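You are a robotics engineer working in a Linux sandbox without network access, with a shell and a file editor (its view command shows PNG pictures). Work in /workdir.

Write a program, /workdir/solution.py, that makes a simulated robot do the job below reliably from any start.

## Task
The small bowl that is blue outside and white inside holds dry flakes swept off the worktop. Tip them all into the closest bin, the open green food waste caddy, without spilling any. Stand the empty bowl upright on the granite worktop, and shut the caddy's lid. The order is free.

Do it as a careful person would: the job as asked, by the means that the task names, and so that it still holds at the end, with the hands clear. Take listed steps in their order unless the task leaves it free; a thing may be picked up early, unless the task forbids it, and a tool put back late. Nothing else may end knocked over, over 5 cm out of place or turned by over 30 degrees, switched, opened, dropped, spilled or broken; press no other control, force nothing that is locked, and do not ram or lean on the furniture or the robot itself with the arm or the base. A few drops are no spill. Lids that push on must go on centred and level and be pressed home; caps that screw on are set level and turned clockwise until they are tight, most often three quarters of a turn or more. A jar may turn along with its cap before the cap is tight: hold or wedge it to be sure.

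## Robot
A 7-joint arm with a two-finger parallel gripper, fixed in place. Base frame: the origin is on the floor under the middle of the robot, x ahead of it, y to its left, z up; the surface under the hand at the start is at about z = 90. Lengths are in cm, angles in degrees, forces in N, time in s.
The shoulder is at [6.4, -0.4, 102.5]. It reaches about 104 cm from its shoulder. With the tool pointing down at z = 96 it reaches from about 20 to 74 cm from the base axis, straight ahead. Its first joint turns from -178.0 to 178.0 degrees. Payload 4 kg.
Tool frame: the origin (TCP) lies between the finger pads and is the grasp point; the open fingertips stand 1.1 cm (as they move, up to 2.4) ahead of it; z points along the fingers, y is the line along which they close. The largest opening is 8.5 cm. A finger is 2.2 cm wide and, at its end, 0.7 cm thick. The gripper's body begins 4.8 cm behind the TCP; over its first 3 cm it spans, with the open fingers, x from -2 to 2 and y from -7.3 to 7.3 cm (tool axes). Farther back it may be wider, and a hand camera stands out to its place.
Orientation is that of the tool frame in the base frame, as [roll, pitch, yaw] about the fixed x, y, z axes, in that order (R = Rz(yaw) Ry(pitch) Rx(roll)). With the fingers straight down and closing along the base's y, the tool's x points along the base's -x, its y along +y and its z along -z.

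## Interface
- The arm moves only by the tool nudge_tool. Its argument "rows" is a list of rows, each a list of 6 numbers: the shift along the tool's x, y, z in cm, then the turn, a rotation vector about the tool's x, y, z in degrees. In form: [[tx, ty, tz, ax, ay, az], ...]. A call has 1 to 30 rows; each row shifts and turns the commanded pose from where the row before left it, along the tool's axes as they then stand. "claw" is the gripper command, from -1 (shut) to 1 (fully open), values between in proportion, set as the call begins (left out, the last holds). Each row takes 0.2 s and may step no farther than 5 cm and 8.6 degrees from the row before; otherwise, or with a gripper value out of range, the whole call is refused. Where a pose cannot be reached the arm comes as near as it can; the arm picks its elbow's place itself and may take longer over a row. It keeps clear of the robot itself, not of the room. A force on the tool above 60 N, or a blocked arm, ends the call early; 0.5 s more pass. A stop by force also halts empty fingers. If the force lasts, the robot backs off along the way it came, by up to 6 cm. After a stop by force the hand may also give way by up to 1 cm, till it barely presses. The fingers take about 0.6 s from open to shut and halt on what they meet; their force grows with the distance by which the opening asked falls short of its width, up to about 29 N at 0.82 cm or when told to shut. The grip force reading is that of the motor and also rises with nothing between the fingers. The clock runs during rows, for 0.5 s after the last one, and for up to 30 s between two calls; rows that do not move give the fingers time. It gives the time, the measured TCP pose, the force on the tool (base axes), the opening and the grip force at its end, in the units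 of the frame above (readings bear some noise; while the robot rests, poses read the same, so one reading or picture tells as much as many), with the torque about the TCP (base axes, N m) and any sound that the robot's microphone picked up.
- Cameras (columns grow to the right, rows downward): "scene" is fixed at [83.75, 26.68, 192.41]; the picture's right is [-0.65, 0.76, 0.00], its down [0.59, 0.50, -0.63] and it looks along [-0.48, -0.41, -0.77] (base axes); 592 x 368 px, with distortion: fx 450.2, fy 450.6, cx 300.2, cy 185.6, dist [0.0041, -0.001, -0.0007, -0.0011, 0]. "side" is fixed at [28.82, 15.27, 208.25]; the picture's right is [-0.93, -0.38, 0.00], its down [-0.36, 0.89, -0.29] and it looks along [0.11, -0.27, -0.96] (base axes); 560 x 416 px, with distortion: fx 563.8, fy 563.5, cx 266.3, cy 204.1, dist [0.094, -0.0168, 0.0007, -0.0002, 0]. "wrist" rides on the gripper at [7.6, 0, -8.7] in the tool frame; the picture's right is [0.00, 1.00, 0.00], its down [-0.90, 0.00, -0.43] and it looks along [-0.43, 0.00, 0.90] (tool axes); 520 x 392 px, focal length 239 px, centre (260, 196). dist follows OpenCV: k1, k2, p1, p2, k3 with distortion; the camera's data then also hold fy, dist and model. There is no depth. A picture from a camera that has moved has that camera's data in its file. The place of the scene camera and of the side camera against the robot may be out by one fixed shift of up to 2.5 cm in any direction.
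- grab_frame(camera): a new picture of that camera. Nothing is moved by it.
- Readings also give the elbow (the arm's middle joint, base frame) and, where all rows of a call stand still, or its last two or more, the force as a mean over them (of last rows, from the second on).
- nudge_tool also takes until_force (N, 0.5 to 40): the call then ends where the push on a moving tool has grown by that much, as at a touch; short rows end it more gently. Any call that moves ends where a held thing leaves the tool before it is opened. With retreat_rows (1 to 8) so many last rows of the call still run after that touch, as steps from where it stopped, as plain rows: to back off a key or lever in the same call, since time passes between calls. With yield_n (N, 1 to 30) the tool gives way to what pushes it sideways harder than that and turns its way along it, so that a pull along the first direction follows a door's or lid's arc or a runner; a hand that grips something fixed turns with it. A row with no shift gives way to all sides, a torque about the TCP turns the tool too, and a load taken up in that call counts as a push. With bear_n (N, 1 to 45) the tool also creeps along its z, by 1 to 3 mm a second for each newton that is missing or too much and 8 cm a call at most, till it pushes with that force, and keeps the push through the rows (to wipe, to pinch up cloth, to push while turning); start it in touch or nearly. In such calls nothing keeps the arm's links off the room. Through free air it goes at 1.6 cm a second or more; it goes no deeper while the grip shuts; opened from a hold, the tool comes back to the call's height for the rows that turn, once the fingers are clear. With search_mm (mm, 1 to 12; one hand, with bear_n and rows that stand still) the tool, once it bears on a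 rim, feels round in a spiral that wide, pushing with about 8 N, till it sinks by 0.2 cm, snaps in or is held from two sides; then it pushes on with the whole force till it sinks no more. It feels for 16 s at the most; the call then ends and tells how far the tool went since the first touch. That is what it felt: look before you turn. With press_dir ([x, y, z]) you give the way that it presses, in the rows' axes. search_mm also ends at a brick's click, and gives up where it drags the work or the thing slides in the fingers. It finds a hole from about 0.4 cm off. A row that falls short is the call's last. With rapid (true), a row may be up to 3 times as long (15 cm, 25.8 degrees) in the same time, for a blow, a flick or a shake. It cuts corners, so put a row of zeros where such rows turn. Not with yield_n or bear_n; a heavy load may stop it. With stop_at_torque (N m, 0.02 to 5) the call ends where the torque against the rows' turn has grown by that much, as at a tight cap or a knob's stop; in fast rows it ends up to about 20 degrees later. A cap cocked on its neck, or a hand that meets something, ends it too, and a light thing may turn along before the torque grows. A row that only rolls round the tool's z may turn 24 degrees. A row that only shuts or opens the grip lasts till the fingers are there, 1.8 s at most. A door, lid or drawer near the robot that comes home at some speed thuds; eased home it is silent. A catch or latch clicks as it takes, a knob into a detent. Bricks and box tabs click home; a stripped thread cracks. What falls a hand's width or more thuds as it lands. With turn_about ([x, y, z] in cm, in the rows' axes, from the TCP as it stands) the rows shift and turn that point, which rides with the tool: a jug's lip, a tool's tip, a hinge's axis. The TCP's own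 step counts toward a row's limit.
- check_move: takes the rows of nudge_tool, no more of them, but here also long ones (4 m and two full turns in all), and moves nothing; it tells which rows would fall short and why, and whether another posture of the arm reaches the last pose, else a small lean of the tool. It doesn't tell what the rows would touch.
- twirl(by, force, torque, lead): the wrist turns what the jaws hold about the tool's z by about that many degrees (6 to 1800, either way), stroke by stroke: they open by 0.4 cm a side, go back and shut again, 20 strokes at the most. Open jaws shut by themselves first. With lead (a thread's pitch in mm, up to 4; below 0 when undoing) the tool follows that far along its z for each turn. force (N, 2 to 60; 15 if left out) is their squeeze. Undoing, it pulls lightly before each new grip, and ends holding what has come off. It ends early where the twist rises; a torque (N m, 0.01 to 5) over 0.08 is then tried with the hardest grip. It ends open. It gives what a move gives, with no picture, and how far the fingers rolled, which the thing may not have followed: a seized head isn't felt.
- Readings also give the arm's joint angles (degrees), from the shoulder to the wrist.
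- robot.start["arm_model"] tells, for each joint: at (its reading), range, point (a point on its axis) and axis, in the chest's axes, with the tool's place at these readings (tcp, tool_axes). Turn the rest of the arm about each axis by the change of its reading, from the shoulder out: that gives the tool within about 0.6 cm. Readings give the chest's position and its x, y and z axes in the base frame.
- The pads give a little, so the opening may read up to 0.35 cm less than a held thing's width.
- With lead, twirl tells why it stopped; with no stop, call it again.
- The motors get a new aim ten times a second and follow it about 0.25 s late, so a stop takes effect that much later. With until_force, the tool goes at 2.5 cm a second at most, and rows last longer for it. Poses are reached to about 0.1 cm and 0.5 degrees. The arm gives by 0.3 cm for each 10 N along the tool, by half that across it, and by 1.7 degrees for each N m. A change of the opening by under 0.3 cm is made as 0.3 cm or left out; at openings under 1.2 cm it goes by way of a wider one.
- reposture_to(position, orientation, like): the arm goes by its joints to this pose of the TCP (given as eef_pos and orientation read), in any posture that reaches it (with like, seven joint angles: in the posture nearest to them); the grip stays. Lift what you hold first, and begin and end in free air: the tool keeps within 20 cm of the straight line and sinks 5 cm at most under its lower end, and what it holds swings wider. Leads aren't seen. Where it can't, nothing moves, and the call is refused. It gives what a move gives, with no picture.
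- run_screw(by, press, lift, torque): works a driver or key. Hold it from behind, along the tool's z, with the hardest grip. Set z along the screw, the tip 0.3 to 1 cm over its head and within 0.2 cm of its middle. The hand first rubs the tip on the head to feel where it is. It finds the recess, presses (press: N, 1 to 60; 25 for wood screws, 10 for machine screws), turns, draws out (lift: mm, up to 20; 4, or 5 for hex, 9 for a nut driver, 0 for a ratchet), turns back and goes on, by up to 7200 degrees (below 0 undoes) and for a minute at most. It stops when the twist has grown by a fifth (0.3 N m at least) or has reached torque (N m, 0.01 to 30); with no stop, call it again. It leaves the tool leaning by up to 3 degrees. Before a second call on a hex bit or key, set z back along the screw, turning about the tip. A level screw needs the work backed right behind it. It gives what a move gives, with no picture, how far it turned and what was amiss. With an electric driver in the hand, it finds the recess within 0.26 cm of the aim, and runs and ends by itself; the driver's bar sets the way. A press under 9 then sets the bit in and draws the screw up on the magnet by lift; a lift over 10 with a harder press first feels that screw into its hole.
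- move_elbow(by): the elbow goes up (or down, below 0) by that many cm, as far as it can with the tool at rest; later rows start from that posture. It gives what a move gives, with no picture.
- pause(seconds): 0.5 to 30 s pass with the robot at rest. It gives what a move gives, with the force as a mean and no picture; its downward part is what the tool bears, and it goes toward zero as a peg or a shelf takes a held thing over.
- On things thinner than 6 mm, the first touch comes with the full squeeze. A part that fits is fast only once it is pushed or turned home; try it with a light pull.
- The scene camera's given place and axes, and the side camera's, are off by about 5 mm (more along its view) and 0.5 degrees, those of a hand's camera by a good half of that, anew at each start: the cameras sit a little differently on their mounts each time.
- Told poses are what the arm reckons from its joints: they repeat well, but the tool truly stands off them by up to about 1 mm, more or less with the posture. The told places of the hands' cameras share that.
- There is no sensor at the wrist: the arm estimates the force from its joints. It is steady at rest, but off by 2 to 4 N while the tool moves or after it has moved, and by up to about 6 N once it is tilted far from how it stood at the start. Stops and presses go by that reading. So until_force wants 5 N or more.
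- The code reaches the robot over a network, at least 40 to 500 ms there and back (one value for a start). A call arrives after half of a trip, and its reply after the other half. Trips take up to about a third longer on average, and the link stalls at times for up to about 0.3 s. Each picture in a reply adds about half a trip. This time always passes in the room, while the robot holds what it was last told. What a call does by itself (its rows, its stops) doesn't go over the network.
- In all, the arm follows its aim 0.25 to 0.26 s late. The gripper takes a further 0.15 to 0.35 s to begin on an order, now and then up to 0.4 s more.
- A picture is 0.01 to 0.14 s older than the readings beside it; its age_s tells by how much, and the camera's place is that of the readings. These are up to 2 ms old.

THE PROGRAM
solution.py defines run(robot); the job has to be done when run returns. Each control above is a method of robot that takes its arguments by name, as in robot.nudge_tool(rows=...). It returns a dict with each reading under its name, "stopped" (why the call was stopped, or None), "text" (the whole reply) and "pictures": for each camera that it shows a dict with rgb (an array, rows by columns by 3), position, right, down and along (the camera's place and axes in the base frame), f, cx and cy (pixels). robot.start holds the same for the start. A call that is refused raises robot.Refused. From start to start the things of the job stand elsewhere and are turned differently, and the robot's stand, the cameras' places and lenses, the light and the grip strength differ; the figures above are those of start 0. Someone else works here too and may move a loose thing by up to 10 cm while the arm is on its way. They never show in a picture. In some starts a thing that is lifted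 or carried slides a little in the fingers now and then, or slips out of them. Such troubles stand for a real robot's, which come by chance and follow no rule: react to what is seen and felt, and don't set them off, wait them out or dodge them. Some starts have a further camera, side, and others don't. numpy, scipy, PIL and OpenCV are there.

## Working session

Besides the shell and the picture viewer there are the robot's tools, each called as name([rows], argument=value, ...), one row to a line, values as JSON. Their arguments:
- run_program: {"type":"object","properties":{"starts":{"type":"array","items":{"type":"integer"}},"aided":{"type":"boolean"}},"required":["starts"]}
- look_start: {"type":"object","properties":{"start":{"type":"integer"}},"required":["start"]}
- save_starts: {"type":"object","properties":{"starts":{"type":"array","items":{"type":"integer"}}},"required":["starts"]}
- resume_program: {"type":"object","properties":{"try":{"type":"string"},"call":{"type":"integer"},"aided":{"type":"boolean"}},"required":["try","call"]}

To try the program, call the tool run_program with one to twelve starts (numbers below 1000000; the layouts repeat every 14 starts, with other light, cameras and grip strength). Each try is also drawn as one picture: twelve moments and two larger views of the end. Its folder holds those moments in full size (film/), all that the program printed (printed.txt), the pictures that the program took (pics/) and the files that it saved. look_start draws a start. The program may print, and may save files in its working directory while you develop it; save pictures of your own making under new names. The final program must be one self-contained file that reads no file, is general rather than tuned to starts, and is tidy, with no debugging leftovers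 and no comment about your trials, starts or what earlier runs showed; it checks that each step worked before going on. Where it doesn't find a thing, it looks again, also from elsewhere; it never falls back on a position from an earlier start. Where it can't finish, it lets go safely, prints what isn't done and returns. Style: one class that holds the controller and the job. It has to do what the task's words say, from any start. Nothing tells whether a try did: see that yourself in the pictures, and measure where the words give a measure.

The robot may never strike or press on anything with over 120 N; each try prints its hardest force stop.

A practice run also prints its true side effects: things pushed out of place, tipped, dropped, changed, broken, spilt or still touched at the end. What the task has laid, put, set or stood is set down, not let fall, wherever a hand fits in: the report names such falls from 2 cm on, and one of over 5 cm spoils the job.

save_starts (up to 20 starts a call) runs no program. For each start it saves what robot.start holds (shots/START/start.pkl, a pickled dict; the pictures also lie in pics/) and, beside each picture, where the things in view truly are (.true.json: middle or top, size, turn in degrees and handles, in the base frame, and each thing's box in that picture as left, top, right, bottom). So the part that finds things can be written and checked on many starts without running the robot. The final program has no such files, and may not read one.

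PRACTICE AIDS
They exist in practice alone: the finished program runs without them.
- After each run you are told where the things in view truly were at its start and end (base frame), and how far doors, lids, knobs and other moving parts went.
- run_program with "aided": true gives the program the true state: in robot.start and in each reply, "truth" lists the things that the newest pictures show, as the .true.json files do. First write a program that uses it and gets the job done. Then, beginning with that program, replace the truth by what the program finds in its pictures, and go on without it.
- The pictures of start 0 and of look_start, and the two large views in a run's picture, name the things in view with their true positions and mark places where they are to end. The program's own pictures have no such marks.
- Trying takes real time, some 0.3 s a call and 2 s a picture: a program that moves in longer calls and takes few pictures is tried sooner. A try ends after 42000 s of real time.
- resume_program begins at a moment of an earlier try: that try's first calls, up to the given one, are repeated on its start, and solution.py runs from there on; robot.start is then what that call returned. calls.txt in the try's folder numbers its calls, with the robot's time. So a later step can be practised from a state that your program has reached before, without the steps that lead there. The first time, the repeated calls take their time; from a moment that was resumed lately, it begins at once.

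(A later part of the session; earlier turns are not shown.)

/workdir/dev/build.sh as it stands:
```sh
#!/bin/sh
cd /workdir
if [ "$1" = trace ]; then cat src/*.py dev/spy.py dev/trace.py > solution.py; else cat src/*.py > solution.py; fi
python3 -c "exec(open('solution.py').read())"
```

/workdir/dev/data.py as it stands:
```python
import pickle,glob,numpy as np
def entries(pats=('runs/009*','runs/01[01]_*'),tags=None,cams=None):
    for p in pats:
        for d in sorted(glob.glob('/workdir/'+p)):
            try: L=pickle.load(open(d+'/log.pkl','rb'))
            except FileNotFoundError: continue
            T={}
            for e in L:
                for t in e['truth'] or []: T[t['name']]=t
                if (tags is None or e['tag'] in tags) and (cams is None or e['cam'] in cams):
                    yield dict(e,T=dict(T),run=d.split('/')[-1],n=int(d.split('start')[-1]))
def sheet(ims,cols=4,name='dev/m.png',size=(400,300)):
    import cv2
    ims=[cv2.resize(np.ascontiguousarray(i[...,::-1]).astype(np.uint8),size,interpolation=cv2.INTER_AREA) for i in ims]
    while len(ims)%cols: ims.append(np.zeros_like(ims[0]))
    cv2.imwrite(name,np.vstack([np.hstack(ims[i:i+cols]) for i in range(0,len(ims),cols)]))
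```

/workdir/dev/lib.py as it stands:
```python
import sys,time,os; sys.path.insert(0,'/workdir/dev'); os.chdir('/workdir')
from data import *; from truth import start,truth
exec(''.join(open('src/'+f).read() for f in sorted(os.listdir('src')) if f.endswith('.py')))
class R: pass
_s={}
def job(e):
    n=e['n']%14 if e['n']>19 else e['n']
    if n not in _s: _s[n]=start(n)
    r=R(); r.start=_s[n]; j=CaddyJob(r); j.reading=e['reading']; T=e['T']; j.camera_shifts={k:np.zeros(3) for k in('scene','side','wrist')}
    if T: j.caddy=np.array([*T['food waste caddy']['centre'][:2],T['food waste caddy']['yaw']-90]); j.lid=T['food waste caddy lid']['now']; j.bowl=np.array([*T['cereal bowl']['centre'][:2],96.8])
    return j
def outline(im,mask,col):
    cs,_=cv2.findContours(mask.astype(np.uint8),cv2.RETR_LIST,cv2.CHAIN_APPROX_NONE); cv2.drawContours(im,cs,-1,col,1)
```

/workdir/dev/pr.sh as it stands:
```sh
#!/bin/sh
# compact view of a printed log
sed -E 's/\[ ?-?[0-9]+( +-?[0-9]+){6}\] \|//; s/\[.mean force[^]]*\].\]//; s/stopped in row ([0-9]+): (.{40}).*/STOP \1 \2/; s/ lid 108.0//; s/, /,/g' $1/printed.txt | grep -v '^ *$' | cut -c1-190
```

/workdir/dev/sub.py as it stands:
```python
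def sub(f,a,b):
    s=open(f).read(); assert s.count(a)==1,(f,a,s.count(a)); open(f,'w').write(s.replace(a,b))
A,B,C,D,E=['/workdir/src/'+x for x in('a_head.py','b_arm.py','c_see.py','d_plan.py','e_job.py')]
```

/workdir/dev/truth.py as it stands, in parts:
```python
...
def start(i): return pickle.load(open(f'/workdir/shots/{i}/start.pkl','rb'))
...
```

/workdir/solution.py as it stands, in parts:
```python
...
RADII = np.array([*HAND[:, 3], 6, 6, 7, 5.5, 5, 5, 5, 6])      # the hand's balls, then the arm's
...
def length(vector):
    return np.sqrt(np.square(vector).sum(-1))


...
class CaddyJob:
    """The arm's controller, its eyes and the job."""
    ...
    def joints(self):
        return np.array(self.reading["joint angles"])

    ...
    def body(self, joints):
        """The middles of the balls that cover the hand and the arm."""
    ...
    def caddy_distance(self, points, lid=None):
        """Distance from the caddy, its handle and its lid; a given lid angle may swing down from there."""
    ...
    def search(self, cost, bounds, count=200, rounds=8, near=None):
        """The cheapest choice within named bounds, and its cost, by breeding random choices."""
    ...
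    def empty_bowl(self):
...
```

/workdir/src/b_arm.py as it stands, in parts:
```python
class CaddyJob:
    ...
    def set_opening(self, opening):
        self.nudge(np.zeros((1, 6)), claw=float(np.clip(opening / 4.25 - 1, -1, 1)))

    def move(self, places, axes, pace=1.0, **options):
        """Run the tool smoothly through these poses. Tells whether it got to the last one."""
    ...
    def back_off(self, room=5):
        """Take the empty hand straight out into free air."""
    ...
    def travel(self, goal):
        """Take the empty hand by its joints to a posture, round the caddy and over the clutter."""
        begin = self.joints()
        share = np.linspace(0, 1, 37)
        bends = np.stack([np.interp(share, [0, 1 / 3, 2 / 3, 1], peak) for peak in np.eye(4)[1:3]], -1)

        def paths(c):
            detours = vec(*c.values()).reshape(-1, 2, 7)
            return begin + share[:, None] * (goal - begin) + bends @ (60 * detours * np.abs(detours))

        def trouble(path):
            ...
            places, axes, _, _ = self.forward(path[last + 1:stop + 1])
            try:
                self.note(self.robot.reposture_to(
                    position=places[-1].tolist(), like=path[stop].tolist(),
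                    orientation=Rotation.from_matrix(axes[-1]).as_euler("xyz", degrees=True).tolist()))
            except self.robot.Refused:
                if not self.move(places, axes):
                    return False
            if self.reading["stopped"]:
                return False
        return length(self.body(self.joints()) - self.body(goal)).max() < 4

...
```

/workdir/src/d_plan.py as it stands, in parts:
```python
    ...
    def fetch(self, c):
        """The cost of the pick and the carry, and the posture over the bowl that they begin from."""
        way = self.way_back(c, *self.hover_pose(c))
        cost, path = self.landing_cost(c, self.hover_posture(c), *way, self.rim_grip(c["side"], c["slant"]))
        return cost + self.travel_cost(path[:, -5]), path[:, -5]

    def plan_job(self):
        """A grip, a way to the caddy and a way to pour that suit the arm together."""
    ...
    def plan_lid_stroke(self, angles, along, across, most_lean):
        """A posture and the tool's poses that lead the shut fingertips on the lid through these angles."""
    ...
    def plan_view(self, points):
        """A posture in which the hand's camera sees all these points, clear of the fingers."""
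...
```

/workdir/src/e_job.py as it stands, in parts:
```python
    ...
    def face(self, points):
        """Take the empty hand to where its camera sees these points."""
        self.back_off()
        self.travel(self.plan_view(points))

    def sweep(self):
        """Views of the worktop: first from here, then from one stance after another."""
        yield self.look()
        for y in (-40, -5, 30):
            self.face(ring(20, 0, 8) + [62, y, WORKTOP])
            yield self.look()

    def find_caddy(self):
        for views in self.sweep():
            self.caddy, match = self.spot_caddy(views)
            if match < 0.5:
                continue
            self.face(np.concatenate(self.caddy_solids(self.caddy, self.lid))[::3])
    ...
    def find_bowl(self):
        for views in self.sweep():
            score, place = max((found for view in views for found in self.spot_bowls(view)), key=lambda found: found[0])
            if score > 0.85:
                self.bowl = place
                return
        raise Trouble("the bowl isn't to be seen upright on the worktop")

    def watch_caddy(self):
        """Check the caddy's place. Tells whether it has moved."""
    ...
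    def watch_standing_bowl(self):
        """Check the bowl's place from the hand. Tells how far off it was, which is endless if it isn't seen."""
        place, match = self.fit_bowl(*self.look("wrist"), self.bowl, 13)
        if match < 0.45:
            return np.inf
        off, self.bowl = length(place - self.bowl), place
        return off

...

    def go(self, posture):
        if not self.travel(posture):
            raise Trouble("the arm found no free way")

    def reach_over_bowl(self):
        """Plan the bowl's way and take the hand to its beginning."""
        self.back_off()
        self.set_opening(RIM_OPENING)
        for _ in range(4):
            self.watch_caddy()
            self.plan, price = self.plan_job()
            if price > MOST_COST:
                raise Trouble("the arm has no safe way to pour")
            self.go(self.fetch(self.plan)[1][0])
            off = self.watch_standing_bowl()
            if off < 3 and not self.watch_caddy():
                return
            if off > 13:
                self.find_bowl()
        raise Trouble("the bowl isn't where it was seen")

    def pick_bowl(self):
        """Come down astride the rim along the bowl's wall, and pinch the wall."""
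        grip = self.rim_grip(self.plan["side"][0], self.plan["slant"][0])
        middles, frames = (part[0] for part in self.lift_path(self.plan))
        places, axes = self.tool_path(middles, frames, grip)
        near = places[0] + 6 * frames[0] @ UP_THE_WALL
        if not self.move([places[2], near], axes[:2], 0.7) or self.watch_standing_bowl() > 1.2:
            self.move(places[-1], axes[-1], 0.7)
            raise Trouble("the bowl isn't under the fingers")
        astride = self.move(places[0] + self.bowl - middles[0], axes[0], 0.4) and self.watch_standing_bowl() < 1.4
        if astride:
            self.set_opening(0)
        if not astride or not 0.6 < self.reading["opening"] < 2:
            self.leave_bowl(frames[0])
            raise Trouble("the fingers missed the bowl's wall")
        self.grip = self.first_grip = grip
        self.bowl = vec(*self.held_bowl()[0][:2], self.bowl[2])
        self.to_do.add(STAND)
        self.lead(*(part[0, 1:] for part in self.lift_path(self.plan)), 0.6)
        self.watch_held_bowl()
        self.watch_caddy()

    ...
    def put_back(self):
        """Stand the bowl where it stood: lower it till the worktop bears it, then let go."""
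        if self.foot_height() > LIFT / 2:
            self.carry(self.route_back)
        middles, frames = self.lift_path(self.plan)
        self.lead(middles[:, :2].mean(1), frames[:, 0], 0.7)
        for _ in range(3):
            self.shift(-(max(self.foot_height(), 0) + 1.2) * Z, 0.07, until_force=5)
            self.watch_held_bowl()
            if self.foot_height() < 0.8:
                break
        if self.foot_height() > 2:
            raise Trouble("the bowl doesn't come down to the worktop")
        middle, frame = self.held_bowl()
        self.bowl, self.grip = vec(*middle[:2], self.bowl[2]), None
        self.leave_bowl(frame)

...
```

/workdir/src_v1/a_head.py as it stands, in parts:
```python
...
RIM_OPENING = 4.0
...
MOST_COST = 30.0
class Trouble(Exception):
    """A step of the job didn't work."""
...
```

run_program(starts=[3,7,9,13], aided=true)

```text
start 3: the program ran to its end; ended at 42 s after 35 calls; force stops 0; side effects: none; picture: runs/023_start3/film.png
truly, at the start (base frame, cm): cereal bowl middle [53.9, -48.4, 93.4], turned -102.0 degrees; food waste caddy middle [62.6, -5.7, 99.4], turned -166.0 degrees; island worktop top [97.0, 28.0, 90.0], turned -90.0 degrees; food waste caddy lid middle [65.8, -18.3, 117.9], turned to 108.0 degrees (shut 0.0, open 108.0); food waste caddy handle middle [64.9, -14.8, 105.3], turned to -94.0 degrees (shut -94.0, open 94.0); tall glass middle [72.5, -30.0, 97.5], turned -90.0 degrees; tall glass middle [80.5, -19.0, 97.5], turned -90.0 degrees; top island storage unit drawer middle [65.2, -27.0, 78.0], slid to 0.0 (shut 0.0, open 47.5)
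truly, at the end (base frame, cm): cereal bowl middle [53.9, -48.4, 93.4], turned -102.0 degrees; food waste caddy middle [62.6, -5.7, 99.4], turned -166.0 degrees; island worktop top [97.0, 28.0, 90.0], turned -90.0 degrees; food waste caddy lid middle [62.6, -5.6, 109.5], turned to -0.0 degrees (shut 0.0, open 108.0); food waste caddy handle middle [64.9, -14.8, 105.3], turned to -94.0 degrees (shut -94.0, open 94.0); tall glass middle [80.5, -19.0, 97.5], turned -90.0 degrees; tall glass middle [72.5, -30.0, 97.5], turned -90.0 degrees
truly, parts that move: food waste caddy lid turns from 0 (shut) to 108 (open) degrees: 108 at the start, -0 to 108 on the way, -0 at the end; food waste caddy handle turns from -94 (shut) to 94 (open) degrees: -94 at the start, -94 to -94 on the way, -94 at the end; top island storage unit drawer slides from 0 (shut) to 475 (open) mm: 0 at the start, 0 to 0 on the way, 0 at the end; dial turns from 0 (shut) to 355 (open) degrees: 0 at the start, 0 to 0 on the way, 0 at the end; kitchen scale tare button slides from 0 (shut) to 2 (open) mm: -0 at the start, -0 to -0 on the way, -0 at the end

start 7: the program ran to its end; ended at 40 s after 38 calls; force stops 0; side effects: none; picture: runs/023_start7/film.png
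truly, at the start (base frame, cm): cereal bowl middle [64.4, -39.0, 93.4], turned 4.0 degrees; food waste caddy middle [65.0, -10.1, 99.4], turned 3.0 degrees; island worktop top [102.0, 18.0, 90.0], turned -90.0 degrees; food waste caddy lid middle [64.2, 2.9, 117.9], turned to 108.0 degrees (shut 0.0, open 108.0); food waste caddy handle middle [64.5, -0.8, 105.3], turned to -94.0 degrees (shut -94.0, open 94.0); tall glass middle [85.4, -29.0, 97.5], turned -90.0 degrees; tall glass middle [77.4, -40.0, 97.5], turned -90.0 degrees
truly, at the end (base frame, cm): cereal bowl middle [64.4, -39.0, 93.4], turned 4.0 degrees; food waste caddy middle [65.0, -10.1, 99.4], turned 3.0 degrees; island worktop top [102.0, 18.0, 90.0], turned -90.0 degrees; food waste caddy lid middle [65.0, -10.2, 109.5], turned to -0.0 degrees (shut 0.0, open 108.0); food waste caddy handle middle [64.5, -0.8, 105.3], turned to -94.0 degrees (shut -94.0, open 94.0)
truly, parts that move: food waste caddy lid turns from 0 (shut) to 108 (open) degrees: 108 at the start, -0 to 108 on the way, -0 at the end; food waste caddy handle turns from -94 (shut) to 94 (open) degrees: -94 at the start, -94 to -94 on the way, -94 at the end; top island storage unit drawer slides from 0 (shut) to 475 (open) mm: 0 at the start, 0 to 0 on the way, 0 at the end

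start 9: the program ran to its end; ended at 48 s after 38 calls; force stops 0; side effects: none; picture: runs/023_start9/film.png
truly, at the start (base frame, cm): cereal bowl middle [63.5, -49.9, 93.4], turned 61.0 degrees; food waste caddy middle [56.5, -22.6, 99.4], turned -21.0 degrees; island worktop top [102.0, 18.0, 90.0], turned -90.0 degrees; food waste caddy lid middle [61.3, -10.5, 117.9], turned to 108.0 degrees (shut 0.0, open 108.0); food waste caddy handle middle [59.9, -13.9, 105.3], turned to -94.0 degrees (shut -94.0, open 94.0)
truly, at the end (base frame, cm): cereal bowl middle [63.5, -49.9, 93.4], turned 61.0 degrees; food waste caddy middle [56.5, -22.6, 99.4], turned -21.0 degrees; island worktop top [102.0, 18.0, 90.0], turned -90.0 degrees; food waste caddy lid middle [56.5, -22.7, 109.5], turned to -0.0 degrees (shut 0.0, open 108.0); food waste caddy handle middle [59.9, -13.9, 105.3], turned to -94.0 degrees (shut -94.0, open 94.0)
truly, parts that move: food waste caddy lid turns from 0 (shut) to 108 (open) degrees: 108 at the start, -0 to 108 on the way, -0 at the end; food waste caddy handle turns from -94 (shut) to 94 (open) degrees: -94 at the start, -94 to -94 on the way, -94 at the end; top island storage unit drawer slides from 0 (shut) to 475 (open) mm: 0 at the start, 0 to 0 on the way, 0 at the end

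start 13: the program ran to its end; ended at 49 s after 36 calls; force stops 0; side effects: none; picture: runs/023_start13/film.png
truly, at the start (base frame, cm): cereal bowl middle [58.8, -49.2, 93.4], turned 39.0 degrees; food waste caddy middle [57.0, -12.6, 99.4], turned -154.0 degrees; island worktop top [102.0, 18.0, 90.0], turned -90.0 degrees; food waste caddy lid middle [62.8, -24.3, 117.9], turned to 108.0 degrees (shut 0.0, open 108.0); food waste caddy handle middle [61.1, -21.0, 105.3], turned to -94.0 degrees (shut -94.0, open 94.0); banana peel middle [88.2, 23.4, 93.6], turned -90.0 degrees
truly, at the end (base frame, cm): cereal bowl middle [58.8, -49.2, 93.4], turned 39.0 degrees; food waste caddy middle [61.8, -16.5, 99.4], turned -162.0 degrees; island worktop top [102.0, 18.0, 90.0], turned -90.0 degrees; food waste caddy lid middle [61.8, -16.4, 109.5], turned to -0.0 degrees (shut 0.0, open 108.0); food waste caddy handle middle [64.7, -25.4, 105.3], turned to -94.0 degrees (shut -94.0, open 94.0)
truly, parts that move: food waste caddy lid turns from 0 (shut) to 108 (open) degrees: 108 at the start, -0 to 108 on the way, -0 at the end; food waste caddy handle turns from -94 (shut) to 94 (open) degrees: -94 at the start, -94 to -94 on the way, -94 at the end; dial turns from 0 (shut) to 355 (open) degrees: 0 at the start, 0 to 0 on the way, 0 at the end; top island storage unit drawer slides from 0 (shut) to 475 (open) mm: 0 at the start, 0 to 0 on the way, 0 at the end
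```

```bash
cd /workdir && for d in runs/019*; do echo $d; dev/pr.sh $d | sed -n '/push_lid/,/press_lid/p;/job is/p;/Not done/p' | sed 's/bowl.*\] 0//'; done
```

```text
runs/019*sed: can't read runs/019*/printed.txt: No such file or directory
```

```bash
cd /workdir && for d in runs/023_start{3,7,9}; do echo $d; dev/pr.sh $d | sed -n '/push_lid/,/press_lid/p;/job is/p;/Not done/p' | sed 's/bowl.*\] 0//'; done; dev/pr.sh runs/023_start13 | sed 's/bowl.*\] 0//'; python3 - <<'EOF'
exec(open('/workdir/dev/lib.py').read())
for e in entries(['runs/023_start13'],cams=['scene']): print(e['tag'],e['reading']['time_s'],e['T']['food waste caddy']['centre'],e['T']['food waste caddy']['yaw'])
EOF
```

```text
runs/023_start3
>> push_lid_over
along=17 across=10.0 toward=-13 lean=51 roll=-77 swivel=-8.3 8.46740191768167
  repos 13.4 [55.67,-19.2,137.69] F [1.8,0.6,4.1] op 0.0 36.1 [  -6    2   20   63   -7   67 -106] |   
  repos 16.2 [37.06,-48.69,132.65] F [2.8,-0.4,2.8] op 0.0 35.9    
  repos 18.2 [57.39,-28.32,122.27] F [1.9,0.5,3.6] op 0.0 35.5    
  nudge 23.3 [53.3,-11.62,125.71] F [2.0,-0.4,2.5] op 0.0 36.4 [   7  -10   17   98    6   41 -107] |  lid 2.6  
   # watch_lid True
>> press_lid_home
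Not done: stand the bowl on the worktop; tip the flakes into the caddy.
runs/023_start7
>> push_lid_over
along=15 across=-10.0 toward=32 lean=72 roll=73 swivel=6.6 7.682726059433083
  repos 13.7 [43.62,13.66,122.38] F [2.2,-2.8,0.5] op 0.0 30.1 [  22   -9   11   90  -14   70 -112] |   
  repos 16.4 [46.67,18.18,121.86] F [1.9,-2.6,0.4] op 0.0 31.0 [  18   -9   19  107  -51   55 -127] |   
  repos 19.1 [53.0,8.55,120.65] F [5.3,-2.5,1.5] op 0.0 30.5 [  16   -9   29  124  -88   40 -143] |   
  nudge 23.4 [54.18,-7.1,124.03] F [5.5,-2.4,1.6] op 0.0 30.6 [   0    4   48  108  -79   76 -146] |  lid 2.6  
   # watch_lid True
>> press_lid_home
Not done: stand the bowl on the worktop; tip the flakes into the caddy.
runs/023_start9
>> push_lid_over
along=17 across=-10.0 toward=5.5 lean=60 roll=74 swivel=45 7.638413105188729
  repos 16.7 [52.94,7.25,141.26] F [1.1,0.3,-1.8] op 0.0 29.7    
  repos 18.6 [44.43,24.37,140.34] F [-0.6,1.2,-2.0] op 0.0 30.2    
  repos 20.6 [53.87,0.38,121.86] F [0.9,1.6,-0.4] op 0.0 30.6    
  nudge 25.6 [47.95,-15.47,125.36] F [-0.7,2.4,0.5] op 0.0 30.7   lid 2.6  
   # watch_lid True
>> press_lid_home
Not done: stand the bowl on the worktop; tip the flakes into the caddy.
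>> find_caddy
   # spot_caddy ([ 57.5 -12.1 116.3],0.93)
  repos 4.0 [49.56,-3.53,116.17] F [-0.5,0.4,0.9] op 8.53 0.2    
  repos 5.9 [47.92,-15.17,121.07] F [1.5,-0.5,0.0] op 8.53 0.0    
  repos 7.9 [42.61,-27.04,127.59] F [0.6,-1.4,-0.6] op 8.53 0.1    
  nudge 11.8 [42.64,-27.0,127.56] F [0.6,-1.3,-0.7] op 0.0 19.5    
   # watch_lid False
>> push_lid_over
along=16 across=10.0 toward=-13 lean=81 roll=-75 swivel=-28 7.9481222938156435
  repos 16.5 [48.54,-35.06,122.51] F [-0.2,-0.1,2.4] op 0.0 19.4    
  repos 19.5 [32.1,-60.44,118.62] F [-0.9,0.9,1.6] op 0.0 19.2    
  repos 22.3 [57.74,-38.57,120.89] F [0.5,-2.0,1.4] op 0.0 19.2    
  nudge 27.3 [52.84,-23.22,124.29] F [0.3,0.5,2.7] op 0.0 19.7 [  13  -10   49  126 -125   26   35] |  lid 2.5  
   # watch_lid True
>> press_lid_home
along=15 across=0.2 toward=-3.1 lean=21 roll=174 swivel=-29 0.9276619450643128
  repos 31.3 [62.03,-14.29,131.38] F [0.2,-1.0,1.3] op 0.0 19.3   lid 2.5  
  repos 33.8 [64.5,-8.32,124.82] F [0.5,1.5,1.3] op 0.0 20.0   lid 2.5  
  repos 36.3 [60.77,-13.29,117.92] F [-0.6,-0.7,0.6] op 0.0 19.2   lid 2.5  
  nudge 39.2 [60.19,-11.29,113.7] F [-0.1,-1.1,0.4] op 0.0 19.6   lid 2.5  
  nudge 40.6 [60.25,-11.4,113.43] F [-0.3,-1.5,1.7] op 0.0 19.8   lid 2.4  
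  nudge 41.9 [60.16,-11.3,113.26] F [0.7,-1.8,3.2] op 0.0 19.3   lid 1.9  
  nudge 43.3 [60.14,-11.31,112.82] F [-0.7,-1.4,4.3] op 0.0 14.5   lid 0.2  ['heard: click']
  nudge 45.0 [60.88,-13.3,117.71] F [0.2,-0.6,-0.5] op 0.0 19.5   lid -0.0  
  nudge 47.3 [50.75,-9.27,132.75] F [-0.4,1.0,1.4] op 0.0 19.3   lid -0.0  
   # watch_lid True
Not done: stand the bowl on the worktop; tip the flakes into the caddy.
end [ 62.4 -16.4 107.3] None
find_caddy 0.0 [57.0, -12.6, 99.4] -154.0
find_caddy 7.9 [61.8, -16.5, 99.4] -162.0
watch_lid 11.8 [61.8, -16.5, 99.4] -162.0
watch_caddy 22.3 [61.8, -16.5, 99.4] -162.0
watch_lid 27.3 [61.8, -16.5, 99.4] -162.0
watch_caddy 36.3 [61.8, -16.5, 99.4] -162.0
watch_lid 47.3 [61.8, -16.5, 99.4] -162.0
```

View /workdir/runs/023_start13/film.png

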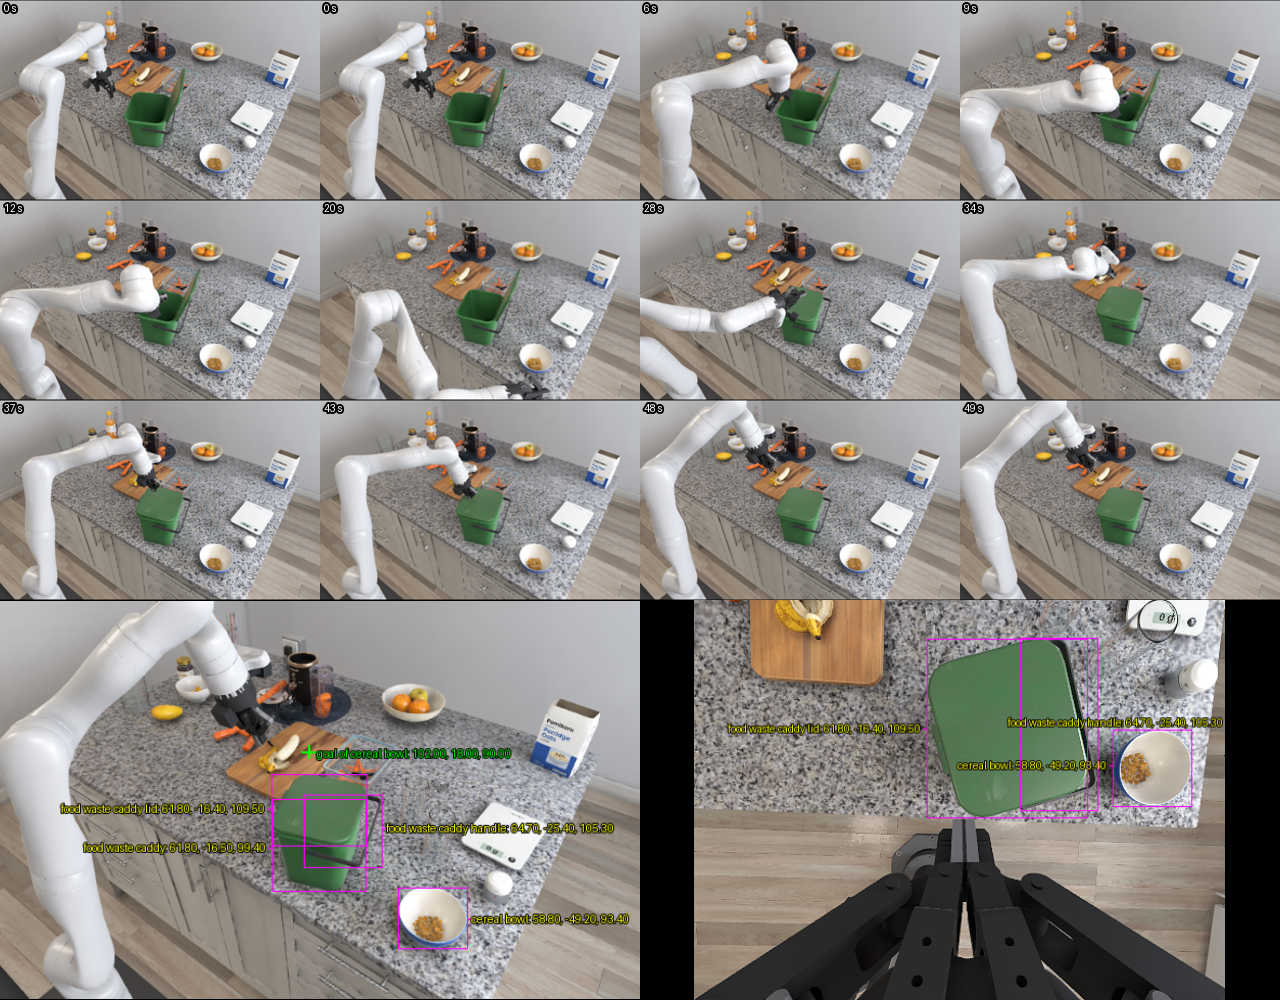

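```bash
cd /workdir && dev/build.sh && grep -c "self.empty_bowl()" solution.py; ls runs | tail -8; ls runs/023_start13/film; head -12 runs/023_start13/calls.txt; export OMP_NUM_THREADS=1; python3 - <<'EOF'
exec(open('/workdir/dev/lib.py').read())
import glob,re
for d in sorted(glob.glob('runs/0*')):
    L=[(e['reading']['time_s'],e['T']['food waste caddy']['centre'],e['T']['food waste caddy']['yaw']) for e in entries([d]) if 'food waste caddy' in e['T']]
    if L and length(np.subtract(L[0][1],L[-1][1]))>0.5: print(d,L[0],next(l for l in L if l[1]!=L[0][1]),L[-1])
r=R(); r.start=start(13); j=CaddyJob(r); j.caddy=np.array([57,-12.6,116.])
qs=[j.joints()]+[np.array(re.search(r'\[([-\d ]+)\] \|',l).group(1).split(),float) for l in open('runs/023_start13/printed.txt') if 'repos' in l][:3]
print(r.start['eef_pos'])
for a,b in zip(qs,qs[1:]):
    d=j.caddy_distance(j.body(np.linspace(a,b,8)))-RADII; print(d.min(1).round(1),d.argmin(1))
EOF
```

```text
1
018_start118
018_start119
018_start120
018_start121
023_start13
023_start3
023_start7
023_start9
00_0s.png
01_0s.png
02_6s.png
03_9s.png
04_12s.png
05_20s.png
06_28s.png
07_34s.png
08_37s.png
09_43s.png
10_48s.png
11_49s.png
1 0.2 s grab_frame
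2 0.6 s grab_frame
3 0.9 s grab_frame
4 4.0 s reposture_to
5 5.9 s reposture_to
6 7.9 s reposture_to
7 8.1 s grab_frame
8 8.6 s grab_frame
9 9.0 s grab_frame
10 11.8 s nudge_tool
11 12.1 s grab_frame
12 12.5 s grab_frameTraceback (most recent call last):
  File "<stdin>", line 4, in <module>
KeyError: 'reading'
```

```bash
cd /workdir && export OMP_NUM_THREADS=1; python3 - <<'EOF'
exec(open('/workdir/dev/lib.py').read())
import glob,re
for d in sorted(glob.glob('runs/0*')):
    try: L=[(e['reading']['time_s'],e['T']['food waste caddy']['centre'],e['T']['food waste caddy']['yaw']) for e in entries([d]) if 'food waste caddy' in e['T']]
    except KeyError: continue
    if L and length(np.subtract(L[0][1],L[-1][1]))>0.5: print(d,L[0],next(l for l in L if l[1]!=L[0][1]),L[-1])
r=R(); r.start=start(13); j=CaddyJob(r); j.caddy=np.array([57,-12.6,116.])
qs=[j.joints()]+[np.array(re.search(r'\[([-\d ]+)\] \|',l).group(1).split(),float) for l in open('runs/023_start13/printed.txt') if 'repos' in l][:3]
print(r.start['eef_pos'])
for a,b in zip(qs,qs[1:]):
    d=j.caddy_distance(j.body(np.linspace(a,b,8)))-RADII; print(d.min(1).round(1),d.argmin(1))
EOF
```

```text
runs/011_start11 (8.6, [63.8, -7.8, 99.4], 101.0) (45.4, [63.6, -4.0, 99.4], 104.0) (109.3, [63.6, -4.0, 99.4], 104.0)
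runs/017_start103 (0.0, [64.7, -1.7, 99.4], 69.0) (105.2, [66.1, 1.4, 99.4], 72.0) (128.2, [66.1, 1.4, 99.4], 72.0)
runs/023_start13 (0.0, [57.0, -12.6, 99.4], -154.0) (7.9, [61.8, -16.5, 99.4], -162.0) (47.3, [61.8, -16.5, 99.4], -162.0)
[49.13, 7.64, 112.95]
[10.1  9.2  8.4  7.5  6.5  5.8  5.3  5.2] [3 3 3 0 0 0 0 0]
[5.2 5.6 6.2 6.9 7.7 8.4 8.3 8. ] [0 0 0 0 0 0 9 9]
[8.  8.2 8.7 8.  8.  8.4 9.2 9.8] [9 9 4 4 4 2 2 0]
```

```bash
cd /workdir && export OMP_NUM_THREADS=1 OPENBLAS_NUM_THREADS=1; python3 - <<'EOF'
exec(open('/workdir/dev/sub.py').read())
sub(B,'''        """Take the empty hand by its joints to a posture, round the caddy and over the clutter."""
''','''        """Take the empty hand to a posture, round the caddy and over the clutter. Tells whether it got there."""
''')
sub(B,'''            if self.reading["stopped"]:
                return False
        return length(self.body''','''            if self.reading["stopped"] or self.watch_caddy():
                return False
        return length(self.body''')
sub(E,'''        self.back_off()
        self.travel(self.plan_view(points))
''','''        for _ in range(3):
            self.back_off()
            if self.travel(self.plan_view(points)):
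                return
''')
sub(E,'''    def go(self, posture):
        if not self.travel(posture):
            raise Trouble("the arm found no free way")

''','')
sub(E,'''        self.back_off()
        self.set_opening(RIM_OPENING)
        for _ in range(4):
            self.watch_caddy()
            self.plan, price = self.plan_job()
            if price > MOST_COST:
                raise Trouble("the arm has no safe way to pour")
            self.go(self.fetch(self.plan)[1][0])
            off = self.watch_standing_bowl()
            if off < 3 and not self.watch_caddy():
                return
            if off > 13:
                self.find_bowl()
        raise Trouble("the bowl isn't where it was seen")
''','''        for _ in range(4):
            self.back_off()
            self.plan, price = self.plan_job()
            if price > MOST_COST:
                raise Trouble("the arm has no safe way to pour")
            self.set_opening(RIM_OPENING)
            if self.watch_caddy() or not self.travel(self.fetch(self.plan)[1][0]):
                continue
            off = self.watch_standing_bowl()
            if off < 3:
                return
            if off > 13:
                self.find_bowl()
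        raise Trouble("the hand didn't get over the bowl")
''')
sub(E,'''        self.watch_caddy()
        for _ in range(3):
            self.back_off()
            posture, places, axes = self.plan_lid_stroke(*stroke)
            self.go(posture)
            if not self.watch_caddy():
                return places, axes
        raise Trouble("the caddy isn't where it was seen")
''','''        self.watch_caddy()
        for _ in range(4):
            self.back_off()
            posture, places, axes = self.plan_lid_stroke(*stroke)
            if self.travel(posture):
                return places, axes
        raise Trouble("the hand didn't get to the lid")
''')
EOF
dev/build.sh; (python3 dev/m2.py caddy 0 28 > /tmp/a.txt 2>&1 & python3 dev/m2.py caddy 1 28 > /tmp/b.txt 2>&1; wait); sort -n /tmp/a.txt /tmp/b.txt | sed -E 's/ b \[[^]]*\] c \[[^]]*\]//'; (python3 dev/m2.py bowl 0 14 > /tmp/a.txt 2>&1 & python3 dev/m2.py bowl 1 14 > /tmp/b.txt 2>&1; wait); sort -n /tmp/a.txt /tmp/b.txt | sed -E 's/ b \[[^]]*\] c \[[^]]*\]//'
```

```text
0 - moved [-6. -1.  0.] at 13 near [3.6 3.3] lim 6 held 32 rob 84 cpu 20  ok|
1 - moved [6. 8. 0.] at 18 near [3.4 3.3] lim 13 held 29 rob 75 cpu 16  ok|
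2 S moved [ 2. -4.  0.] at 4 near [5.  3.5] lim 11 held 29 rob 77 cpu 17  ok|
3 S moved [-6.  3.  0.] at 5 near [4.3 3. ] lim 4 held 35 rob 87 cpu 33  ok|
4 - moved [ 4. -1.  0.] at 21 near [4.1 3.1] lim 7 held 34 rob 80 cpu 28  ok|
5 - moved [-6. -1.  0.] at 2 near [3.6 3.2] lim 6 held 33 rob 80 cpu 20  ok|
6 - moved [-4.  5.  0.] at 13 near [4.9 2.9] lim 5 held 36 rob 89 cpu 24  ok|
7 - moved [ 1. -5.  0.] at 17 near [3.6 3.8] lim 6 held 31 rob 75 cpu 17  ok|
8 S moved [-4.  8.  0.] at 7 near [5.  3.5] lim 12 held 29 rob 77 cpu 33  ok|
9 - moved [-7. -5.  0.] at 23 near [6.6 4.4] lim 4 held 30 rob 78 cpu 22  ok|
10 - moved [ 2. -4.  0.] at 7 near [7.1 5.1] lim 5 held 31 rob 87 cpu 22  ok|
11 S moved [-3. -2.  0.] at 19 near [3.7 3.3] lim 14 held 29 rob 74 cpu 20  ok|
12 S moved [2. 5. 0.] at 23 near [4.4 3.3] lim 13 held 30 rob 74 cpu 22  ok|
13 - moved [ 2. -5.  0.] at 20 near [4.8 3.1] lim 6 held 32 rob 81 cpu 19  ok|
14 - moved [-3. -9.  0.] at 16 near [1.2 4.3] lim 4 held 32 rob 82 cpu 20  ok|
15 - moved [-2.  4.  0.] at 17 near [3.4 3.3] lim 12 held 29 rob 74 cpu 15  ok|
16 - moved [5. 3. 0.] at 20 near [6.2 4.4] lim 11 held 30 rob 74 cpu 19  ok|
17 - moved [-6. -2.  0.] at 4 near [4.2 3.1] lim 4 held 33 rob 80 cpu 35  ok|
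18 S moved [-1.  4.  0.] at 6 near [3.6 2.9] lim 5 held 34 rob 81 cpu 29  ok|
19 S moved [-1.  4.  0.] at 9 near [1.6 4.4] lim 12 held 29 rob 75 cpu 23  ok|
20 S moved [5. 5. 0.] at 7 near [4.4 2.9] lim 5 held 38 rob 84 cpu 38  ok|
21 - moved [-1. -4.  0.] at 10 near [3.  4.3] lim 6 held 31 rob 74 cpu 17  ok|
22 S moved [-8. -1.  0.] at 16 near [4.6 4.3] lim 13 held 28 rob 76 cpu 21  ok|
23 - moved [3. 3. 0.] at 11 near [6.6 4.4] lim 5 held 30 rob 79 cpu 21  ok|
24 S moved [-6. -3.  0.] at 18 near [5.3 3. ] lim 4 held 30 rob 85 cpu 16  ok|
25 S moved [1. 6. 0.] at 20 near [3.7 3.3] lim 14 held 29 rob 75 cpu 18  ok|
26 S moved [-7. -2.  0.] at 14 near [4.4 3.3] lim 5 held 30 rob 78 cpu 20  ok|
27 - moved [4. 4. 0.] at 6 near [3.8 2.9] lim 7 held 32 rob 79 cpu 30  ok|
0 - moved [4. 1. 0.] at 6 near [3.7 2.7] lim 5 held 31 rob 81 cpu 29  ok|
1 -  near [3.4 3.3] lim 13 held 29 rob 74 cpu 14  ok|
2 S moved [ 2. -4.  0.] at 2 near [5.8 4.5] lim 11 held 29 rob 75 cpu 17  ok|
3 S moved [ 2. -7.  0.] at 3 near [3.8 2.5] lim 5 held 33 rob 79 cpu 24  ok|
4 -  near [4.1 3.1] lim 6 held 34 rob 80 cpu 22  ok|
5 - moved [-6. -1.  0.] at 2 near [3.3 4.4] lim 14 held 29 rob 73 cpu 15  ok|
6 - moved [-4.  5.  0.] at 6 near [3.9 3. ] lim 4 held 34 rob 84 cpu 29  ok|
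7 - moved [ 1. -5.  0.] at 7 near [4.4 4.4] lim 6 held 31 rob 78 cpu 21  ok|
8 S moved [-4.  8.  0.] at 3 near [4.4 3.9] lim 13 held 28 rob 74 cpu 18  ok|
9 -  near [6.6 4.4] lim 5 held 30 rob 78 cpu 17  ok|
10 - moved [ 2. -4.  0.] at 4 near [5.8 3.2] lim 5 held 32 rob 83 cpu 20  ok|
11 S moved [-3. -2.  0.] at 8 near [3.5 3.1] lim 7 held 31 rob 77 cpu 24  ok|
12 S  near [6.6 4.2] lim 7 held 31 rob 72 cpu 17  ok|
13 - moved [ 2. -5.  0.] at 8 near [4.6 2.9] lim 5 held 33 rob 86 cpu 26  Setback: the bowl isn't under the fingers.|ok|
```

```bash
cd /workdir && python3 - <<'EOF'
exec(open('/workdir/dev/sub.py').read())
sub(E,'''        if not self.move([places[2], near], axes[:2], 0.7) or self.watch_standing_bowl() > 1.2:
            self.move(places[-1], axes[-1], 0.7)
            raise Trouble("the bowl isn't under the fingers")
''','''        if not self.move([places[2], near], axes[:2], 0.7) or self.watch_caddy() or self.watch_standing_bowl() > 1.2:
            self.move(places[-1], axes[-1], 0.7)
            raise Trouble("things aren't where they were seen")
''')
EOF
dev/build.sh trace
```

```text
(no output)
```

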